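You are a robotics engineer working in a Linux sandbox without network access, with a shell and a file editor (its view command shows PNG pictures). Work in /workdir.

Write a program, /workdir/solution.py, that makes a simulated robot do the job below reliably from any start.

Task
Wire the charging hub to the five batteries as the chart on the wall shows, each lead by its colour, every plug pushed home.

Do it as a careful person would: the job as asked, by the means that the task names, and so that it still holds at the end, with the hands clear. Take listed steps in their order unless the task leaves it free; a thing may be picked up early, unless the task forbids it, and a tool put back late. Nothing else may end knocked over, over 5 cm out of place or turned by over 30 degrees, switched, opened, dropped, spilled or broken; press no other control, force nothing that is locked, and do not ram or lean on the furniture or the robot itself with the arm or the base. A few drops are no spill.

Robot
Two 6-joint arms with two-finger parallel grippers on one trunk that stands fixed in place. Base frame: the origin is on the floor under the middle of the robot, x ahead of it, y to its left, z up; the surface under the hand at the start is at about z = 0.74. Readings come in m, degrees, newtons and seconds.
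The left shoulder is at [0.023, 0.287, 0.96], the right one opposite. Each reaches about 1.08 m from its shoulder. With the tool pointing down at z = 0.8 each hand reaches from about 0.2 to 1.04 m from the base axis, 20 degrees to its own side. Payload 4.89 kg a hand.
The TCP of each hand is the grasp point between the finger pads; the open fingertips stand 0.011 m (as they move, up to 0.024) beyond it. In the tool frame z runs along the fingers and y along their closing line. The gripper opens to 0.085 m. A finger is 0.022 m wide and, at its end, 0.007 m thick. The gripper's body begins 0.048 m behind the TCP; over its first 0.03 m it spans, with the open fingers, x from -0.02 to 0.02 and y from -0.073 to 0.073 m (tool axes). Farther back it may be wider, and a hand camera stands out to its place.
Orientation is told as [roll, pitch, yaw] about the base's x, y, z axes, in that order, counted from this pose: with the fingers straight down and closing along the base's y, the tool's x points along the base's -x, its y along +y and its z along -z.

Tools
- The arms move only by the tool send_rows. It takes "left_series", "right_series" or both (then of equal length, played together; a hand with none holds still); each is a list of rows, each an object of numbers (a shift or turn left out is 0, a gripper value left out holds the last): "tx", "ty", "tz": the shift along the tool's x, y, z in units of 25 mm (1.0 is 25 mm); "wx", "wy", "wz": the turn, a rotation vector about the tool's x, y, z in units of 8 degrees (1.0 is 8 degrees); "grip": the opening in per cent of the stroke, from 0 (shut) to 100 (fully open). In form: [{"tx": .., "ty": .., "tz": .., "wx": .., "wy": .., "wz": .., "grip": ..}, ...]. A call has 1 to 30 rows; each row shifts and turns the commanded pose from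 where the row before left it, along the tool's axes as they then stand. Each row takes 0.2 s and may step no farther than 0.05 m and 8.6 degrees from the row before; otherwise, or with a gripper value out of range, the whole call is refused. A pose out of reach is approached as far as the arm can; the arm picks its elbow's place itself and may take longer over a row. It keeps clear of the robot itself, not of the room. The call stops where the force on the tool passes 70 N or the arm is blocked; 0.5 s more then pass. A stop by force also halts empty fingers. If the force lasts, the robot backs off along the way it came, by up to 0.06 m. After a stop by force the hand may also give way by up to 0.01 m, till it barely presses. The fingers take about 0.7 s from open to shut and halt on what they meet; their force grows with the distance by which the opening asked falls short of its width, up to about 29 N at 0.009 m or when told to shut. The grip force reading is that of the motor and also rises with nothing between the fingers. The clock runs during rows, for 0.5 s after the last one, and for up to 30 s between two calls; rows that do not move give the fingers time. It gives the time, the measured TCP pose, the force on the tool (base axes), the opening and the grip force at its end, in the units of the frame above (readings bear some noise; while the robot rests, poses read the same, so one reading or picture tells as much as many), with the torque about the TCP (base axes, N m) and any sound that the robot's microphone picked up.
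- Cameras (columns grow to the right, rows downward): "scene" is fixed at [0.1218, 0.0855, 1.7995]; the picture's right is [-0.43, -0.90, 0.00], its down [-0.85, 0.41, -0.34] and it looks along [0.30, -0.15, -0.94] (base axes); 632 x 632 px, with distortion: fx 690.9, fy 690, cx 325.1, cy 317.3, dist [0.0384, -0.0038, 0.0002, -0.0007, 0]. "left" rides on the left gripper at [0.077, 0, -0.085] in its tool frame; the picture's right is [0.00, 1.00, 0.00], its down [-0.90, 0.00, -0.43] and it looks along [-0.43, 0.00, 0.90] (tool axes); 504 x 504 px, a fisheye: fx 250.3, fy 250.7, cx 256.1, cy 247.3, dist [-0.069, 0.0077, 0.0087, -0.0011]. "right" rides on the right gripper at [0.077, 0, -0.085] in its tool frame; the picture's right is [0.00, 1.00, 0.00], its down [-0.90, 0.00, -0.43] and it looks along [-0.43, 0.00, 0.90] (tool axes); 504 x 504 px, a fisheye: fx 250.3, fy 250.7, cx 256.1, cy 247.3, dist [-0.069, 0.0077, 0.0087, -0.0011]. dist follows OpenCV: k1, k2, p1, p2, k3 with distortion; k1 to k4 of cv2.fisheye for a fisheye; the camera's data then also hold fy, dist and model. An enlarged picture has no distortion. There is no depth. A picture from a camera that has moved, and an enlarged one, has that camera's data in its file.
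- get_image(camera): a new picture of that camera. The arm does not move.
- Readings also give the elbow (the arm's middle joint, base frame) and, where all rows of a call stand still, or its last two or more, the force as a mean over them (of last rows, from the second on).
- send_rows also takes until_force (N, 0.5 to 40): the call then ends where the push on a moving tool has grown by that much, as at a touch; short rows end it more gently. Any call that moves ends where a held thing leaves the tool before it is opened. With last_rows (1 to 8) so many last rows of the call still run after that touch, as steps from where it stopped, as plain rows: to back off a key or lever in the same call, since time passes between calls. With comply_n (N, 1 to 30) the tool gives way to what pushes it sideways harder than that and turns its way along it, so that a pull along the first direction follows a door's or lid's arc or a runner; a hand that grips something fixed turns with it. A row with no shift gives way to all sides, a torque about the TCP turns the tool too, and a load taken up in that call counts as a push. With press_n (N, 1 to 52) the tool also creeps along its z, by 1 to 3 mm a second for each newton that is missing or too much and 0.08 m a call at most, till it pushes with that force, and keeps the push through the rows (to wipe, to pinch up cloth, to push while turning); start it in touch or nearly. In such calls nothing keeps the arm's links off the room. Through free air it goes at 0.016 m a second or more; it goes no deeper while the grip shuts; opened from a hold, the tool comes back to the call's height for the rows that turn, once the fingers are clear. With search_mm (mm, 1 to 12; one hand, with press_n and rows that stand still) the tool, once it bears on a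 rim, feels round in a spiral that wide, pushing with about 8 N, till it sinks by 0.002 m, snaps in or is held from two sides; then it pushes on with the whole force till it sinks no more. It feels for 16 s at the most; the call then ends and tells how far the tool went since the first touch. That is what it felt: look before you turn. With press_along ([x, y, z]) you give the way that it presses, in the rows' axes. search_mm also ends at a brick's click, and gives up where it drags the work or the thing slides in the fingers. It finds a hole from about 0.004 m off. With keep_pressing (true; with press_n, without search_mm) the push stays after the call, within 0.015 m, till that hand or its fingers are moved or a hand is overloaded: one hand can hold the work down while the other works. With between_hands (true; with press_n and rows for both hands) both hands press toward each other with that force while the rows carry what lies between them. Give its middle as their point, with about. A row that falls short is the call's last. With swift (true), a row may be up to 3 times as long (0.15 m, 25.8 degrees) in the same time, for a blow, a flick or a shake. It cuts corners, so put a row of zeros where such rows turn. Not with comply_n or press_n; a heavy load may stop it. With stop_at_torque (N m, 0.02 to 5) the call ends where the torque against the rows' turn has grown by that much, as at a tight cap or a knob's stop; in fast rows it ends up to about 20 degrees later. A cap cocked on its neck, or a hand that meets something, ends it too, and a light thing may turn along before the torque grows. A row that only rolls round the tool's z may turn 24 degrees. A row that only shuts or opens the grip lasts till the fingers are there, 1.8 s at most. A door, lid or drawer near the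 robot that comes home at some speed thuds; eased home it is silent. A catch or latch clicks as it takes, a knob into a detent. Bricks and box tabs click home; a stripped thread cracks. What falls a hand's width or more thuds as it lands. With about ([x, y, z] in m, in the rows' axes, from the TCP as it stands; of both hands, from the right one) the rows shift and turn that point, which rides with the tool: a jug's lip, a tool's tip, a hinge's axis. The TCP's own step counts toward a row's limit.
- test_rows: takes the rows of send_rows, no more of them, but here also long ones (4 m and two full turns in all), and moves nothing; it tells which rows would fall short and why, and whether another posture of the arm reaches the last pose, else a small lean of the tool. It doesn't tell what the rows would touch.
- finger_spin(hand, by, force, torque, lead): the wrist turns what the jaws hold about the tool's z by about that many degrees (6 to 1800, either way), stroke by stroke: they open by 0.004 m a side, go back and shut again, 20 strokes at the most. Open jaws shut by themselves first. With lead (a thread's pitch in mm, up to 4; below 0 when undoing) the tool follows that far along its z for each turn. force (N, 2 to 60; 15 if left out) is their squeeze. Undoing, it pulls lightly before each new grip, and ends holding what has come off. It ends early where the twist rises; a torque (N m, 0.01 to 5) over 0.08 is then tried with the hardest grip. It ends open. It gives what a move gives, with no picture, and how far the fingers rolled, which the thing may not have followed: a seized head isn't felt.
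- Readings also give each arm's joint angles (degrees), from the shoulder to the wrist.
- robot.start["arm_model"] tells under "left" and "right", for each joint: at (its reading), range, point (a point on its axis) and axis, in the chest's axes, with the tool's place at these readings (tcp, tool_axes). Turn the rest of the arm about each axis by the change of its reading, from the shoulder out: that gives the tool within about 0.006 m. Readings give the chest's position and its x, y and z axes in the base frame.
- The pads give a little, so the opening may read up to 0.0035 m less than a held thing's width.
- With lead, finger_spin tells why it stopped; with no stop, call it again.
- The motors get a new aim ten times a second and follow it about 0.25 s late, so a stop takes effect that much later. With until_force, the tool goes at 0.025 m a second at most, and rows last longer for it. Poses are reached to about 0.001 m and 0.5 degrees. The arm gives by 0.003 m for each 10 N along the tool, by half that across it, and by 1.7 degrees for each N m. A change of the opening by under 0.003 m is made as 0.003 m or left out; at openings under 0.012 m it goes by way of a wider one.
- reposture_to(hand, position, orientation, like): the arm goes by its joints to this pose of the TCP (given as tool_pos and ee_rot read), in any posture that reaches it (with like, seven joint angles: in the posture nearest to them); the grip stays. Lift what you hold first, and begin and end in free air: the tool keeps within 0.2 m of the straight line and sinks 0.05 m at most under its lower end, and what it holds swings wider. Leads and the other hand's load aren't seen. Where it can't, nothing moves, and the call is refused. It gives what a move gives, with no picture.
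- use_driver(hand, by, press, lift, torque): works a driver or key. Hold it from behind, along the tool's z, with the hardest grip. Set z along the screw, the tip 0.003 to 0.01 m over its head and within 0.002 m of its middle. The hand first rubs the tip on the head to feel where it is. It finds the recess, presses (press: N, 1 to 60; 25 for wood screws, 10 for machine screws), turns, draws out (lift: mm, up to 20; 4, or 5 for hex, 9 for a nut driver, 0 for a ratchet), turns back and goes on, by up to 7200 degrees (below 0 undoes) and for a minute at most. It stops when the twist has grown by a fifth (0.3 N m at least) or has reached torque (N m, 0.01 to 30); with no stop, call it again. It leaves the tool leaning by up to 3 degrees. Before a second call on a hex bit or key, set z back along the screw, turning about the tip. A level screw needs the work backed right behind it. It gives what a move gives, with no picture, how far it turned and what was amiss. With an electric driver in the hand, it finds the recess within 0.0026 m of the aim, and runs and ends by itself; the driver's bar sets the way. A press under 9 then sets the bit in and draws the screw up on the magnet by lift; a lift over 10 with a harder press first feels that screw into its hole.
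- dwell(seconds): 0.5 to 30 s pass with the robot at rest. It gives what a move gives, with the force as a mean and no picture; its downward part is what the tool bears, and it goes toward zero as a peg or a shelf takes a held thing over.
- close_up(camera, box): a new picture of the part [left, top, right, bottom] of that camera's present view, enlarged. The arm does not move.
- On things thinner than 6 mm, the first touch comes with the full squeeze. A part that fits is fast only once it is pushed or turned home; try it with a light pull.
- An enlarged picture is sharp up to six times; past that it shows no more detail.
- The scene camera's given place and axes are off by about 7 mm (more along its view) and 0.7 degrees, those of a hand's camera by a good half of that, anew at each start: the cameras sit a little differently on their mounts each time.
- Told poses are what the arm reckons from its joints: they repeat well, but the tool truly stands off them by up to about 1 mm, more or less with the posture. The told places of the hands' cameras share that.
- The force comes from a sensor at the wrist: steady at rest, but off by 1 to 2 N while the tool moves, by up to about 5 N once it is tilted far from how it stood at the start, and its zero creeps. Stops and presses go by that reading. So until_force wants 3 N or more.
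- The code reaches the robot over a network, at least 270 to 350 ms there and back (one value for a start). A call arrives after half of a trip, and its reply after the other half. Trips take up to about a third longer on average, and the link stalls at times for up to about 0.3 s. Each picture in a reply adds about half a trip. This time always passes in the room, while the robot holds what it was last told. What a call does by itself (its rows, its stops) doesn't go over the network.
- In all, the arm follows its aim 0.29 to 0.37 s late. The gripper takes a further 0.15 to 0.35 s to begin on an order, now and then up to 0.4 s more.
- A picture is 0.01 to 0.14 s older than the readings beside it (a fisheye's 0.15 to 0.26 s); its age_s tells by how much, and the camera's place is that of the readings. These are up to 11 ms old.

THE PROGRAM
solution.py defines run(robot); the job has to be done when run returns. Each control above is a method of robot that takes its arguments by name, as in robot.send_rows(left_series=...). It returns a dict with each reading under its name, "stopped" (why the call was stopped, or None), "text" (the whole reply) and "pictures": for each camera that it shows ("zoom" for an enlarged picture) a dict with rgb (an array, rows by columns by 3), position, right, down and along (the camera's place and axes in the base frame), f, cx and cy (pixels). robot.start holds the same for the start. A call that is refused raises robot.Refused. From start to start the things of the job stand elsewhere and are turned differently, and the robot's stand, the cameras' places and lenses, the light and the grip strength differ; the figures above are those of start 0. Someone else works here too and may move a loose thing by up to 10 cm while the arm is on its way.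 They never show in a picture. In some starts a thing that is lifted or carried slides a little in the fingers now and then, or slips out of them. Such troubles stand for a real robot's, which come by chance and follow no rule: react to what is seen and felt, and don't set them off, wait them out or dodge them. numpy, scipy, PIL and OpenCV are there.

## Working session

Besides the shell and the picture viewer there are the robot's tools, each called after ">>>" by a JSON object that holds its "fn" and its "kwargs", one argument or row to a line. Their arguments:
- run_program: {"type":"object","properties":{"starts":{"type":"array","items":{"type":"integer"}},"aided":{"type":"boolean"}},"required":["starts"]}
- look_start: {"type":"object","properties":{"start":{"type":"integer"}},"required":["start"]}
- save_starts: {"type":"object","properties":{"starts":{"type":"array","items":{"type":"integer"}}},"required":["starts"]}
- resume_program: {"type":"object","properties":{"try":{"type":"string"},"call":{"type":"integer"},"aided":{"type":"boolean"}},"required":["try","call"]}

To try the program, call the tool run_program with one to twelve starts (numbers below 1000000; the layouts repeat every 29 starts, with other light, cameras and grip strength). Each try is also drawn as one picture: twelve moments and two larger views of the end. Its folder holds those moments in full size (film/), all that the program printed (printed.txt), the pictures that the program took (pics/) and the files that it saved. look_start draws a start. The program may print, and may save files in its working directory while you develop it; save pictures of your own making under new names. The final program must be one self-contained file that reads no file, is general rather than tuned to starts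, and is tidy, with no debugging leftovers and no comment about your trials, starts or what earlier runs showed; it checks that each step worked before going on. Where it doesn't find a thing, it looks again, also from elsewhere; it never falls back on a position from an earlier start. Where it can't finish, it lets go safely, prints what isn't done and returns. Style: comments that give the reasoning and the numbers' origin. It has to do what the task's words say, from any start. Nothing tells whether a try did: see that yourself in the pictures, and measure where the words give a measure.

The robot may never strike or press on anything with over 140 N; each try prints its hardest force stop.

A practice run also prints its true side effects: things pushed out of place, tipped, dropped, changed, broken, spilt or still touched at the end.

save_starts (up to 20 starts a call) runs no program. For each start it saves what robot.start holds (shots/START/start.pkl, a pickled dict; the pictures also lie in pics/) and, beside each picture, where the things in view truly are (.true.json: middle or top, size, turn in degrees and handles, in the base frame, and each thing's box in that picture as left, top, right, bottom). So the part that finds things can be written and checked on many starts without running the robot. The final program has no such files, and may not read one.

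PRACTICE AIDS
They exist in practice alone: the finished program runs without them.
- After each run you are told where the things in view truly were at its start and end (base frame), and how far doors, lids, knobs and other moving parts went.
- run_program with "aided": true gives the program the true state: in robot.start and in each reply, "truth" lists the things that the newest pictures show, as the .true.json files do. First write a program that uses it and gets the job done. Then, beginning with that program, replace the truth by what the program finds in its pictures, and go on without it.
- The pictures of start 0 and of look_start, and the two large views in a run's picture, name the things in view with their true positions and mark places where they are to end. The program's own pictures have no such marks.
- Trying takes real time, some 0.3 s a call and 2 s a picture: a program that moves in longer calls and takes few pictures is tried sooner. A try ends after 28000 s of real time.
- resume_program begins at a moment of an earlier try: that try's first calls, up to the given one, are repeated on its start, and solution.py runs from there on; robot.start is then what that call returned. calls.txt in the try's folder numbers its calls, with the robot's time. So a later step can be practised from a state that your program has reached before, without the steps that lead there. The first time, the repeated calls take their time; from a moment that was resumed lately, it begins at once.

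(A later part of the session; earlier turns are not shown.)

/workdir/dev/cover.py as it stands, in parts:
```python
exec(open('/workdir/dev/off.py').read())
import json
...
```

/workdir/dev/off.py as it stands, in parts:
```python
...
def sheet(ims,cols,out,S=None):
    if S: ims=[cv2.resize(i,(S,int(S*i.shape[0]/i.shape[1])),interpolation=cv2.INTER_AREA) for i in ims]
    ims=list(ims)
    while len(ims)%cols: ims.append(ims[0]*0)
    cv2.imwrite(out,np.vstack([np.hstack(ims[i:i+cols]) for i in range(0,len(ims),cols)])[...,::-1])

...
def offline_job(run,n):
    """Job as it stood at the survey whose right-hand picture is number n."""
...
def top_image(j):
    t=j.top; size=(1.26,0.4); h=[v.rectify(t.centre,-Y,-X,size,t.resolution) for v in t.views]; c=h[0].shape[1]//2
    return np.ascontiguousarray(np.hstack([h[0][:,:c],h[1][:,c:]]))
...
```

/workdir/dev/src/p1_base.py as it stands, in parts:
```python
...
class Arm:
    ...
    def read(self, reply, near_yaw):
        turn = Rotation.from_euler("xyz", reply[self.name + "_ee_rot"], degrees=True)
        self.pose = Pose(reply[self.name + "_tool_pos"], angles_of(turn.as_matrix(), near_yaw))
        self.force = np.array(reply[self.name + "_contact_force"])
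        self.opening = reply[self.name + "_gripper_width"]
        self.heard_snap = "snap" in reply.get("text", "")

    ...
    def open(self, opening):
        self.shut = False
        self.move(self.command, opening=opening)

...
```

```bash
cd /workdir; dev/brief.sh 030_start19 200; cat dev/brief.sh; ls runs/030_start12 | head -20
```

```text
 23 21.8 find_ports -> None ([0.541 0.1705 0.7769 0.5404 0.0185 0.7769], [0.541 -0.102 0.7757 0.5403 -0.326 0.7757]) ([0.001 -0.0005 0.0034 0.0064 0.0003 0.0125], [-0.0035 -0.0016 -0.0024 0.0112 0.003
 29 30.5 find_chart -> None bA b2 gB g4 oD o5 rC r1 yE y3 
 32 34.1 survey v021 real 154 rW(-120,294,87) rS(-131,-252,-90) oW(-9,349,78) oS(-105,-184,-90) yW(-66,143,96) yS(-82,-400,-93) gW(-42,275,93) gS(-24,-270,-87) bW(-224,147,93) bS(-209,-399,-90) 
 32 34.1 work_on <yellow wide [475.1 143.3 746.3] a[96. 0. 0.]>
 35 41.1 loose v022_examine <yellow wide [474.9 147.3 744.7] a[95.8 0.2 -1.9]> 0.8900 err [-1.1 -0.2 -0.3] ty 96. tilt 88 (0.7400, 0.7500)
 38 47.2 touch_down -> 0.0022 left <[475.5 141.3 764.3] [95.8 0. 0. ]>
 40 49.9 light -> 0.0178 asked 0.0170 force 0.1000
 41 51.6 close -> 0.0166 43.9000 z 3.6000
 42 53.1 plug_in left <yellow wide [5.2 -0. -23.2] a[0. 0.1 -1.9]>
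 44 58.0 carry -> True <[498.6 94.7 799.6] [-0.2 -0.1 1.9]>
 51 71.3 plug_in -> True
 54 73.4 survey v025 real 272 rW(-120,295,87) rS(-131,-252,-90) oW(-9,349,78) oS(-104,-183,-87) yS(-81,-378,-90) gW(-42,276,93) gS(-24,-270,-90) bW(-224,147,93) bS(-209,-399,-90) 
 54 73.4 work_on <yellow small [459.4 -378.2 746.3] a[-90. 0. -0.]>
 57 80.2 loose v026_examine <yellow small [461.3 -379.3 744.7] a[-87.3 -0. -0.2]> 0.8800 err [-0.8 1.7 0.7] ty -87. tilt 90 (0.7400, 0.7490)
 60 86.2 touch_down -> -0.0001 right <[461. -373.3 764.3] [-87.3 0. 0. ]>
 61 87.6 light -> 0.0129 asked 0.0130 force 1.
 62 89.1 close -> 0.0129 44.1000 z 0.1000
 63 90.6 plug_in right <yellow small [5.8 -0. -19.7] a[0. 0.1 -0.4]>
 66 100.7 carry -> True <[501.3 -325.9 795.3] [-0.2 -0.1 0.4]>
 97 147.7 plug_in -> True
 100 149.4 survey v032 real 471 rW(-120,294,87) rS(-131,-252,-90) oW(-9,349,75) oS(-105,-184,-87) gW(-42,276,93) gS(-24,-270,-87) bW(-224,147,93) bS(-209,-399,-90) 
 100 149.4 work_on <green small [517.1 -270.2 746.3] a[-87. 0. -0.]>
 102 149.4 survey v034 real 477 rW(-120,294,87) rS(-131,-252,-90) oW(-9,349,78) oS(-105,-184,-87) gW(-42,276,93) gS(-24,-270,-87) bW(-224,147,93) bS(-209,-399,-90) 
 102 149.4 work_on <green small [517.1 -270.4 746.3] a[-87. 0. -0.]>
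 102 149.4 move_aside <green small [517.1 -270.4 746.3] a[-87. 0. -0.]>
 102 149.4 move_aside -> False
 102 149.4 drag_out <green small [517.1 -270.4 746.3] a[-87. 0. -0.]>
 105 155.7 loose v035_examine <green small [518.2 -269.9 744.7] a[-88.3 -0. 0.6]> 0.8900 err [-0.9 2.1 0.6] ty -88. tilt 90 (0.7400, 0.7490)
 108 162.1 touch_down -> -0.0001 right <[520.1 -269.9 773.3] [0. 0. 0.]>
 111 171.5 drag_out -> True
 114 173.2 survey v037 real 521 rW(-120,295,87) rS(-131,-252,-90) oW(-9,349,78) oS(-105,-184,-90) gW(-42,276,93) gS(-51,-270,-90) bW(-224,147,93) bS(-209,-399,-90) 
 114 173.2 work_on <red wide [421. 294.6 746.3] a[87. 0. 0.]>
 117 179.2 loose v038_examine <red wide [420.5 296.1 744.7] a[88.6 0. 0.3]> 0.8900 err [-0.5 -0.4 0.7] ty 89. tilt 90 (0.7400, 0.7490)
 120 185.4 touch_down -> -0.0006 left <[420.3 290.1 764.3] [88.6 0. 0. ]>
 121 187.0 light -> 0.0166 asked 0.0170 force 1.
 122 189.1 close -> 0.0166 34.7000 z -0.4000
 123 190.6 plug_in left <red wide [5.8 0. -19.2] a[-0. 0.1 0.2]>
 125 195.4 carry -> True <[499.2 170.7 796. ] [-0.2 -0.1 -0.2]>
 132 208.6 plug_in -> True
 135 210.5 survey v041 real 626 rS(-131,-249,-90) oW(-9,349,78) oS(-105,-184,-87) gW(-42,275,93) gS(-52,-270,-90) bW(-224,147,93) bS(-209,-399,-90) 
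 135 210.5 work_on <blue wide [316.3 146.8 746.3] a[93. 0. 0.]>
 138 216.4 loose v042_examine <blue wide [316.9 149. 744.7] a[91.3 0. -0. ]> 0.8900 err [-1.1 0.5 0.7] ty 92. tilt 90 (0.7400, 0.7490)
 141 222.6 touch_down -> -0.0008 left <[317. 143. 764.3] [91.3 0. 0. ]>
 142 224.1 light -> 0.0166 asked 0.0170 force 0.1000
 143 225.8 close -> 0.0166 43.1000 z -0.6000
 144 227.3 plug_in left <blue wide [6.4 -0. -19. ] a[0. 0.1 -0. ]>
 146 232.2 carry -> True <[498.4 132.7 795.8] [-0.2 -0.1 0. ]>
 154 247.0 plug_in -> True
 157 248.9 survey v045 real 717 rS(-131,-249,-90) oW(-9,348,75) oS(-105,-184,-90) gW(-42,275,93) gS(-51,-270,-90) bS(-208,-325,-99) 
 157 248.9 work_on <blue small [332.8 -325.2 746.3] a[-99. 0. -0.]>
 160 255.5 loose v046_examine <blue small [333.4 -326.1 744.7] a[-97.3 -0. -0.2]> 0.8700 err [-0.4 0.9 0.7] ty -97. tilt 90 (0.7400, 0.7490)
 163 261.6 touch_down -> -0.0002 right <[334.2 -320.1 764.3] [-97.3 0. 0. ]>
 164 263.1 light -> 0.0129 asked 0.0130 force 1.1000
 165 264.6 close -> 0.0129 34.5000 z -0.1000
 166 266.2 plug_in right <blue small [5.6 0. -19.5] a[-0. -0.1 -0.3]>
 169 272.2 carry -> True <[502.3 -101.9 795.2] [-0.2 0.1 0.3]>
 176 285.2 plug_in -> True
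 179 287.5 survey v049 real 786 rS(-132,-247,-81) oW(-9,349,78) oS(-106,-184,-90) gW(-42,275,93) gS(-52,-270,-90) 
 179 287.5 work_on <orange wide [531.3 348.8 746.3] a[78. 0. 0.]>
 182 293.0 loose v050_examine <orange wide [532. 351.4 744.7] a[78.4 0. 0.8]> 0.8900 err [-0.1 -0.1 0.7] ty 79. tilt 90 (0.7400, 0.7490)
 185 299.3 touch_down -> -0.0008 left <[530.8 345.6 764.3] [78.4 0. 0. ]>
 186 300.7 light -> 0.0166 asked 0.0170 force 0.8000
 187 302.2 close -> 0.0166 43.5000 z -0.5000
 188 303.7 plug_in left <orange wide [5.7 -0. -19.1] a[0. -0. 0.6]>
 190 308.2 carry -> True <[498.9 18.6 795.9] [-0.2 0. -0.6]>
 197 321.9 plug_in -> True
 200 324.3 survey v053 real 864 rS(-132,-248,-81) oS(-100,-155,-102) gW(-44,275,81) gS(-51,-270,-93) 
 200 324.3 work_on <red small [409.1 -247.6 746.3] a[-81. 0. -0.]>
 203 329.9 loose v054_examine <red small [410. -247.6 744.7] a[-81.4 -0. -0.5]> 0.8800 err [-0.3 1.4 0.7] ty -81. tilt 90 (0.7400, 0.7490)
 206 335.9 touch_down -> -0.0002 right <[409.1 -241.6 764.3] [-81.4 0. 0. ]>
 207 337.3 light -> 0.0129 asked 0.0130 force 0.7000
 208 339.4 close -> 0.0129 42.9000 z -0.1000
 209 340.9 plug_in right <red small [6.3 -0. -19.5] a[0. -0. -0.5]>
 212 352.5 carry -> True <[501.2 -213.9 795.1] [-0.2 0. 0.5]>
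 219 365.6 plug_in -> True
 222 367.7 survey v057 real 1011 oS(-99,-151,-102) gW(-44,275,81) gS(-51,-269,-93) 
 222 367.7 work_on <green wide [496.3 274.8 746.3] a[81. 0. 0.]>
 225 373.2 loose v058_examine <green wide [496.6 277. 744.7] a[80.8 -0. 0. ]> 0.9000 err [-0.5 -0.5 0.7] ty 81. tilt 90 (0.7400, 0.7490)
 228 379.5 touch_down -> -0.0007 left <[495.7 271.1 764.3] [80.8 0. 0. ]>
 229 381.1 light -> 0.0166 asked 0.0170 force 0.3000
 230 382.6 close -> 0.0166 43.8000 z -0.5000
 231 384.1 plug_in left <green wide [5.6 0. -19.1] a[-0. 0. 0.]>
 233 388.6 carry -> True <[499. 56.7 795.9] [-0.2 -0. -0. ]>
 240 402.3 plug_in -> True
 243 404.4 survey v061 real 1124 oS(-100,-156,-102) gS(-72,-247,-90) 
 243 404.4 work_on <orange small [440.8 -156.3 746.3] a[-102. 0. -0.]>
 246 410.4 loose v062_examine <orange small [440.6 -156.8 744.7] a[-103.6 -0. -1. ]> 0.8700 err [0.1 1.1 0.7] ty -103. tilt 90 (0.7400, 0.7490)
 249 416.3 touch_down -> 0.0001 right <[442. -151. 764.3] [-103.6 0. 0. ]>
 250 417.8 light -> 0.0129 asked 0.0130 force 0.6000
 251 419.4 close -> 0.0129 34.1000 z 0.2000
 252 420.9 plug_in right <orange small [6.2 -0. -19.8] a[0. 0. -0.8]>
 254 425.9 carry -> True <[501.1 -269.9 795.3] [-0.2 -0. 0.8]>
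 269 449.6 plug_in -> True
 272 451.3 survey v066 real 1301 gS(-57,-269,-123) 
 272 451.3 work_on <green small [483.3 -268.6 746.3] a[-123. 0. -0.]>
 274 451.3 survey v068 real 1308 gS(-57,-268,-123) 
 274 451.3 work_on <green small [483.3 -268.5 746.3] a[-123. 0. -0.]>
 274 451.3 move_aside <green small [483.3 -268.5 746.3] a[-123. 0. -0.]>
 274 451.3 move_aside -> False
 274 451.3 drag_out <green small [483.3 -268.5 746.3] a[-123. 0. -0.]>
 274 451.3 drag_out -> False
 274 451.3 tow <green small [483.3 -268.5 746.3] a[-123. 0. -0.]>
 281 465.7 touch_down -> -0.0002 right <[510.6 -49. 765.8] [-63. 6. 0.]>
 282 467.4 close -> 0.0019 43.7000 z 1.3000
 284 475.2 FORCE STOP tow right <[389.9 15.2 787.5] [-60.8 3.5 0.2]> <[263.3 82.5 772.3] [-57.9 0. 0. ]> [2.1 -0.2 -0.6]
 [call 286 t 478.3] ['heard: pop']
 286 478.3 tow -> True
 290 481.3 survey v072 real 1432 yW(-49,78,3) gS(-57,-201,-75) 
 290 481.3 work_on <yellow wide [491.5 77.9 746.3] a[3. 0. 0.]>
 292 481.3 survey v074 real 1437 yW(-49,78,6) gS(-57,-201,-75) 
 292 481.3 work_on <yellow wide [491.4 78.5 746.3] a[6. 0. 0.]>
 292 481.3 move_aside <yellow wide [491.4 78.5 746.3] a[6. 0. 0.]>
 292 481.3 move_aside -> False
 292 481.3 drag_out <yellow wide [491.4 78.5 746.3] a[6. 0. 0.]>
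 292 481.3 drag_out -> False
 292 481.3 tow <yellow wide [491.4 78.5 746.3] a[6. 0. 0.]>
 292 481.3 tow -> False
 294 481.3 survey v076 real 1443 yW(-49,78,3) gS(-57,-201,-75) 
 294 481.3 work_on <yellow wide [491.6 77.9 746.3] a[3. 0. 0.]>
 294 481.3 move_aside <yellow wide [491.6 77.9 746.3] a[3. 0. 0.]>
 294 481.3 move_aside -> False
 294 481.3 drag_out <yellow wide [491.6 77.9 746.3] a[3. 0. 0.]>
 294 481.3 drag_out -> False
 294 481.3 tow <yellow wide [491.6 77.9 746.3] a[3. 0. 0.]>
 294 481.3 tow -> False
 296 481.3 survey v078 real 1449 yW(-49,78,6) gS(-57,-201,-75) 
 296 481.3 work_on <yellow wide [491.5 78.5 746.3] a[6. 0. 0.]>
 296 481.3 move_aside <yellow wide [491.5 78.5 746.3] a[6. 0. 0.]>
 296 481.3 move_aside -> False
 296 481.3 drag_out <yellow wide [491.5 78.5 746.3] a[6. 0. 0.]>
 296 481.3 drag_out -> False
 296 481.3 tow <yellow wide [491.5 78.5 746.3] a[6. 0. 0.]>
 296 481.3 tow -> False
 298 481.3 survey v080 real 1455 yW(-49,78,3) gS(-57,-201,-75) 
 298 481.3 work_on <green small [483.9 -201.2 746.3] a[-75. 0. -0.]>
 300 481.3 survey v082 real 1460 yW(-49,78,6) gS(-57,-201,-75) 
 300 481.3 work_on <yellow wide [491.4 78.4 746.3] a[6. 0. 0.]>
 300 481.3 tow <yellow wide [491.4 78.4 746.3] a[6. 0. 0.]>
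 300 481.3 tow -> False
 300 481.3 drag_out <yellow wide [491.4 78.4 746.3] a[6. 0. 0.]>
 300 481.3 drag_out -> False
 300 481.3 move_aside <yellow wide [491.4 78.4 746.3] a[6. 0. 0.]>
 300 481.3 move_aside -> False
 302 481.3 survey v084 real 1467 yW(-49,78,3) gS(-57,-201,-75) 
 302 481.3 work_on <green small [484. -201.1 746.3] a[-75. 0. -0.]>
 302 481.3 move_aside <green small [484. -201.1 746.3] a[-75. 0. -0.]>
 302 481.3 move_aside -> False
 302 481.3 drag_out <green small [484. -201.1 746.3] a[-75. 0. -0.]>
 302 481.3 drag_out -> False
 302 481.3 tow <green small [484. -201.1 746.3] a[-75. 0. -0.]>
 308 502.7 touch_down -> -0.0002 right <[474.7 -158.9 764.3] [-71. 0. 0.]>
 309 504.4 close -> 0.0022 43.4000 z -0.2000
 313 515.7 tow -> True
 316 518.0 survey v087 real 1544 yW(-48,77,12) gS(-151,-204,-33) 
 316 518.0 work_on <green small [389.2 -204.3 746.3] a[-33. 0. -0.]>
 319 522.1 loose v088_examine <green small [390.8 -204.6 746.9] a[-31.1 47.3 -0. ]> 0.8600 err [-0.9 1.4 -1.1] ty -31. tilt 90 (0.7400, 0.7560)
 322 525.6 survey v090 real 1554 yW(-48,77,12) gS(-151,-204,-30) 
 322 525.6 work_on <green small [389.5 -204.2 746.3] a[-30. 0. -0.]>
 322 525.6 tow <green small [389.5 -204.2 746.3] a[-30. 0. -0.]>
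 328 535.8 touch_down -> 0. right <[353.8 -180.4 764.3] [-38. 0. 0.]>
 329 537.6 close -> 0.0011 43.8000 z 0.
 333 546.8 tow -> True
 336 548.9 survey v093 real 1604 yW(-47,77,15) gS(-204,-227,15) 
 336 548.9 work_on <yellow wide [493.7 77.3 746.3] a[15. 0. 0.]>
 336 548.9 move_aside <yellow wide [493.7 77.3 746.3] a[15. 0. 0.]>
 336 548.9 move_aside -> False
 336 548.9 drag_out <yellow wide [493.7 77.3 746.3] a[15. 0. 0.]>
 336 548.9 drag_out -> False
 336 548.9 tow <yellow wide [493.7 77.3 746.3] a[15. 0. 0.]>
 336 548.9 tow -> False
 338 548.9 survey v095 real 1609 yW(-47,77,15) gS(-204,-228,15) 
 338 548.9 work_on <green small [337. -227.5 746.3] a[15. 0. 0.]>
 341 554.6 loose v096_examine <green small [338.6 -226.9 746.6] a[16.6 39.6 -0.4]> 0.8700 err [-0.3 0.6 -1.4] ty 17. tilt 90 (0.7400, 0.7550)
 344 561.3 touch_down -> -0.0002 right <[332.9 -228.6 764.3] [16.6 0. 0. ]>
 345 563.2 light -> 0.0155 asked 0.0143 force 3.9000
 347 566.4 light -> 0.0155 asked 0.0143 force 4.2000
 352 571.8 survey v098 real 1637 yW(-47,77,15) gS(-204,-226,15) 
 352 571.8 work_on <yellow wide [493.5 77.3 746.3] a[15. 0. 0.]>
 352 571.8 move_aside <yellow wide [493.5 77.3 746.3] a[15. 0. 0.]>
 352 571.8 move_aside -> False
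 352 571.8 drag_out <yellow wide [493.5 77.3 746.3] a[15. 0. 0.]>
 352 571.8 drag_out -> False
 352 571.8 tow <yellow wide [493.5 77.3 746.3] a[15. 0. 0.]>
 352 571.8 tow -> False
 354 571.8 survey v100 real 1641 yW(-47,77,15) gS(-204,-226,15) 
 354 571.8 work_on <green small [336.3 -226.3 746.3] a[15. 0. 0.]>
 357 577.4 loose v101_examine <green small [337.6 -225.2 746.6] a[16.4 40.9 -0.3]> 0.8700 err [-1.3 1.3 -1.4] ty 17. tilt 90 (0.7400, 0.7550)
 360 583.8 touch_down -> -0.0002 right <[331.9 -226.9 764.3] [16.4 0. 0. ]>
 361 585.1 light -> 0.0155 asked 0.0143 force 4.2000
 363 588.1 light -> 0.0155 asked 0.0143 force 41.1000
 368 593.5 survey v103 real 1669 yW(-47,77,15) gS(-205,-225,15) 
 368 593.5 work_on <yellow wide [493.4 77.4 746.3] a[15. 0. 0.]>
 368 593.5 move_aside <yellow wide [493.4 77.4 746.3] a[15. 0. 0.]>
 368 593.5 move_aside -> False
 368 593.5 drag_out <yellow wide [493.4 77.4 746.3] a[15. 0. 0.]>
 368 593.5 drag_out -> False
 368 593.5 tow <yellow wide [493.4 77.4 746.3] a[15. 0. 0.]>
 368 593.5 tow -> False
 370 593.5 survey v105 real 1674 yW(-47,78,15) gS(-205,-225,15) 
 370 593.5 work_on <green small [335.5 -225.1 746.3] a[15. 0. 0.]>
 370 593.5 move_aside <green small [335.5 -225.1 746.3] a[15. 0. 0.]>
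 373 599.2 loose v106_examine <green small [337.3 -224.4 746.5] a[16.5 40.7 -0.1]> 0.8700 err [-0.7 1. -1.5] ty 17. tilt 90 (0.7400, 0.7550)
 376 605.3 touch_down -> -0.0001 right <[337.3 -224.4 766.3] [16.5 0. 0. ]>
 [call 377 t 607.6] STOPPED stopped in row 1 (right hand): the held thing left the tool; the commanded pose is now the measured one
 377 607.6 light -> 0.0241 asked 0.0143 force 0.1000
 379 610.9 move_aside -> False
 379 610.9 drag_out <green small [335.5 -225.1 746.3] a[15. 0. 0.]>
 379 610.9 drag_out -> False
 379 610.9 tow <green small [335.5 -225.1 746.3] a[15. 0. 0.]>
 385 619.9 touch_down -> -0.0002 right <[278.3 -200.4 764.3] [71. 0. 0.]>
 386 621.6 close -> 0.0030 43.7000 z 0.
 390 633.7 tow -> True
 393 635.8 survey v109 real 1767 yW(-46,78,9) gS(-143,-273,-57) 
 393 635.8 work_on <yellow wide [494.4 78.3 746.3] a[9. 0. 0.]>
 393 635.8 tow <yellow wide [494.4 78.3 746.3] a[9. 0. 0.]>
 393 635.8 tow -> False
 393 635.8 drag_out <yellow wide [494.4 78.3 746.3] a[9. 0. 0.]>
 393 635.8 drag_out -> False
 393 635.8 move_aside <yellow wide [494.4 78.3 746.3] a[9. 0. 0.]>
 393 635.8 move_aside -> False
 395 635.8 survey v111 real 1773 yW(-46,78,9) gS(-144,-273,-57) 
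 395 635.8 work_on <green small [397.1 -273.5 746.3] a[-57. 0. -0.]>
 398 642.5 loose v112_examine <green small [398.6 -273.6 747.2] a[-55.8 59.1 -0.8]> 0.8600 err [-0.5 1. -0.7] ty -56. tilt 90 (0.7400, 0.7560)
 401 646.8 survey v114 real 1787 yW(-46,78,9) gS(-143,-273,-57) 
 401 646.8 work_on <yellow wide [494.3 78.3 746.3] a[9. 0. 0.]>
 401 646.8 move_aside <yellow wide [494.3 78.3 746.3] a[9. 0. 0.]>
 401 646.8 move_aside -> False
 401 646.8 drag_out <yellow wide [494.3 78.3 746.3] a[9. 0. 0.]>
 401 646.8 drag_out -> False
 401 646.8 tow <yellow wide [494.3 78.3 746.3] a[9. 0. 0.]>
 401 646.8 tow -> False
 403 646.8 survey v116 real 1792 yW(-46,78,9) gS(-143,-273,-57) 
 403 646.8 work_on <green small [397.3 -273.4 746.3] a[-57. 0. -0.]>
 403 646.8 move_aside <green small [397.3 -273.4 746.3] a[-57. 0. -0.]>
 406 653.4 loose v117_examine <green small [398.6 -273.9 747. ] a[-56. 59.4 -0.5]> 0.8700 err [-0.6 0.7 -1. ] ty -56. tilt 90 (0.7400, 0.7560)
 409 659.9 touch_down -> -0.0007 right <[398.6 -273.9 766.3] [-56. 0. 0.]>
 410 661.6 light -> 0.0144 asked 0.0139 force 2.2000
 411 667.5 close -> 0.0092 17.8000 z 1.3000
 412 669.0 put_down right <green small [-0.5 -0. -18.6] a[0. 59.8 -0.6]> <green small [398.6 -273.9 747. ] a[-56. 59.4 -0.5]>
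 415 680.4 carry -> True <[395.6 -360. 781.4] [-104.1 0. 0.6]>
 416 683.5 tip_over right 0.0190
 418 687.9 tip_over -> None
 420 690.5 move_aside -> True
 423 694.7 survey v119 real 1894 yW(-43,77,21) gS(-129,-359,-84) 
 423 694.7 work_on <yellow wide [497.7 77. 746.3] a[21. 0. 0.]>
 423 694.7 move_aside <yellow wide [497.7 77. 746.3] a[21. 0. 0.]>
 423 694.7 move_aside -> False
 423 694.7 drag_out <yellow wide [497.7 77. 746.3] a[21. 0. 0.]>
 423 694.7 drag_out -> False
 423 694.7 tow <yellow wide [497.7 77. 746.3] a[21. 0. 0.]>
 423 694.7 tow -> False
 425 694.7 survey v121 real 1900 yW(-43,77,18) gS(-129,-359,-84) 
 425 694.7 work_on <green small [411.5 -359. 746.3] a[-84. 0. -0.]>
 428 701.8 loose v122_examine <green small [412.7 -359.1 746. ] a[-83.5 89.9 0. ]> 0.8800 err [-0.5 0.8 0. ] ty -82. tilt 90 (0.7400, 0.7530)
 431 707.0 survey v124 real 1917 yW(-43,76,18) gS(-129,-359,-84) 
 431 707.0 work_on <yellow wide [498.1 76.5 746.3] a[18. 0. 0.]>
 431 707.0 move_aside <yellow wide [498.1 76.5 746.3] a[18. 0. 0.]>
 431 707.0 move_aside -> False
 431 707.0 drag_out <yellow wide [498.1 76.5 746.3] a[18. 0. 0.]>
 431 707.0 drag_out -> False
 431 707.0 tow <yellow wide [498.1 76.5 746.3] a[18. 0. 0.]>
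 431 707.0 tow -> False
 433 707.0 survey v126 real 1923 yW(-43,77,18) gS(-129,-359,-84) 
 433 707.0 work_on <green small [411.5 -358.7 746.3] a[-84. 0. -0.]>
 433 707.0 move_aside <green small [411.5 -358.7 746.3] a[-84. 0. -0.]>
 436 714.6 loose v127_examine <green small [412.8 -358.9 746.1] a[-83.5 90. -0. ]> 0.8800 err [-0.4 1. 0.1] ty -82. tilt 90 (0.7400, 0.7530)
 439 721.2 touch_down -> -0.0004 right <[412.8 -358.9 766.3] [-83.5 0. 0. ]>
 440 722.5 light -> 0.0111 asked 0.0112 force 0.1000
 441 724.1 close -> 0.0089 43.5000 z 1.6000
 442 725.6 put_down right <green small [0.1 -0. -19.8] a[0. 90.1 -0.1]> <green small [412.8 -358.9 746.1] a[-83.5 90. -0. ]>
 445 733.4 carry -> True <[410.7 -374.7 782.6] [-101.8 0. 0.1]>
 446 736.5 tip_over right 0.0190
 448 740.8 tip_over -> None
 450 743.4 move_aside -> True
 453 747.6 survey v129 real 1998 yW(-39,74,24) gS(-155,-367,-87) 
 453 747.6 work_on <yellow wide [501.8 74. 746.3] a[24. 0. 0.]>
 453 747.6 tow <yellow wide [501.8 74. 746.3] a[24. 0. 0.]>
 453 747.6 tow -> False
 453 747.6 drag_out <yellow wide [501.8 74. 746.3] a[24. 0. 0.]>
 453 747.6 drag_out -> False
 453 747.6 move_aside <yellow wide [501.8 74. 746.3] a[24. 0. 0.]>
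 453 747.6 move_aside -> False
 455 747.6 survey v131 real 2003 yW(-39,74,24) gS(-155,-367,-87) 
 455 747.6 work_on <green small [385.7 -366.8 746.3] a[-87. 0. -0.]>
 458 755.0 loose v132_examine <green small [386.6 -366.8 746.7] a[-87.4 -89.6 -1.7]> 0 err [-0.5 1.2 0.7] ty -85. tilt 90 (0.7400, 0.7530)
 461 760.6 survey v134 real 2020 yW(-39,74,27) MISSING
 461 760.6 work_on <yellow wide [501.5 74.5 746.3] a[27. 0. 0.]>
 461 760.6 move_aside <yellow wide [501.5 74.5 746.3] a[27. 0. 0.]>
 461 760.6 move_aside -> False
 461 760.6 drag_out <yellow wide [501.5 74.5 746.3] a[27. 0. 0.]>
 461 760.6 drag_out -> False
 461 760.6 tow <yellow wide [501.5 74.5 746.3] a[27. 0. 0.]>
 461 760.6 tow -> False
 463 760.6 survey v136 real 2025 yW(-39,74,24) MISSING
 463 760.6 work_on <yellow wide [501.7 74. 746.3] a[24. 0. 0.]>
 463 760.6 move_aside <yellow wide [501.7 74. 746.3] a[24. 0. 0.]>
 463 760.6 move_aside -> False
 463 760.6 drag_out <yellow wide [501.7 74. 746.3] a[24. 0. 0.]>
 463 760.6 drag_out -> False
 463 760.6 tow <yellow wide [501.7 74. 746.3] a[24. 0. 0.]>
 463 760.6 tow -> False
 465 760.6 survey v138 real 2030 MISSING
 468 767.4 survey v140 real 2036 MISSING
 468 767.4 hidden_plugs
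 468 767.4 hidden_plugs -> ()
 468 767.4 inspect
 480 772.4 inspect -> False
Stopped early: some plugs could not be found, gripped or pushed home.
Not done: the yellow lead's wide plug is not home in its port.
Not done: the green lead's small plug is not home in its port.
#!/bin/bash
# brief.sh run : the log without the routine lines
grep -vE " tip \[|  port |heard: snap|work_on ->|put_down ->|moved \[" /workdir/runs/$1/log.txt | sed -E 's/ +/ /g; s/0000//g; s/true yaw/ty/; s/\[ /[/g' | cut -c1-${2:-170}
calls.txt
film
film.png
log.txt
pics
printed.txt
solution.py
v001_look_left.jpg
v001_look_left.pkl
v002_look_right.jpg
v002_look_right.pkl
v003_look_left.jpg
v003_look_left.pkl
v004_look_right.jpg
v004_look_right.pkl
v005_view_rows.jpg
v005_view_rows.pkl
v006_view_rows.jpg
v006_view_rows.pkl
v007_view_rows.jpg
```

```bash
cd /workdir; cat > dev/tops.py <<'E'
import sys
exec(open('/workdir/dev/off.py').read())
run=sys.argv[1]; ns=[int(a) for a in sys.argv[3:]]
ims=[]
for n in ns:
    j,loose=offline_job(run,n)
    im=top_image(j)
    im=cv2.resize(im,None,fx=1.7,fy=1.7,interpolation=cv2.INTER_CUBIC)
    cv2.putText(im,f'{run} v{n}',(5,20),0,0.6,(255,255,255),2)
    ims.append(im)
sheet(ims,1,sys.argv[2])
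E
python dev/tops.py 030_start12 v/a.png 49 53 59 75
```

```text
(no output)
```

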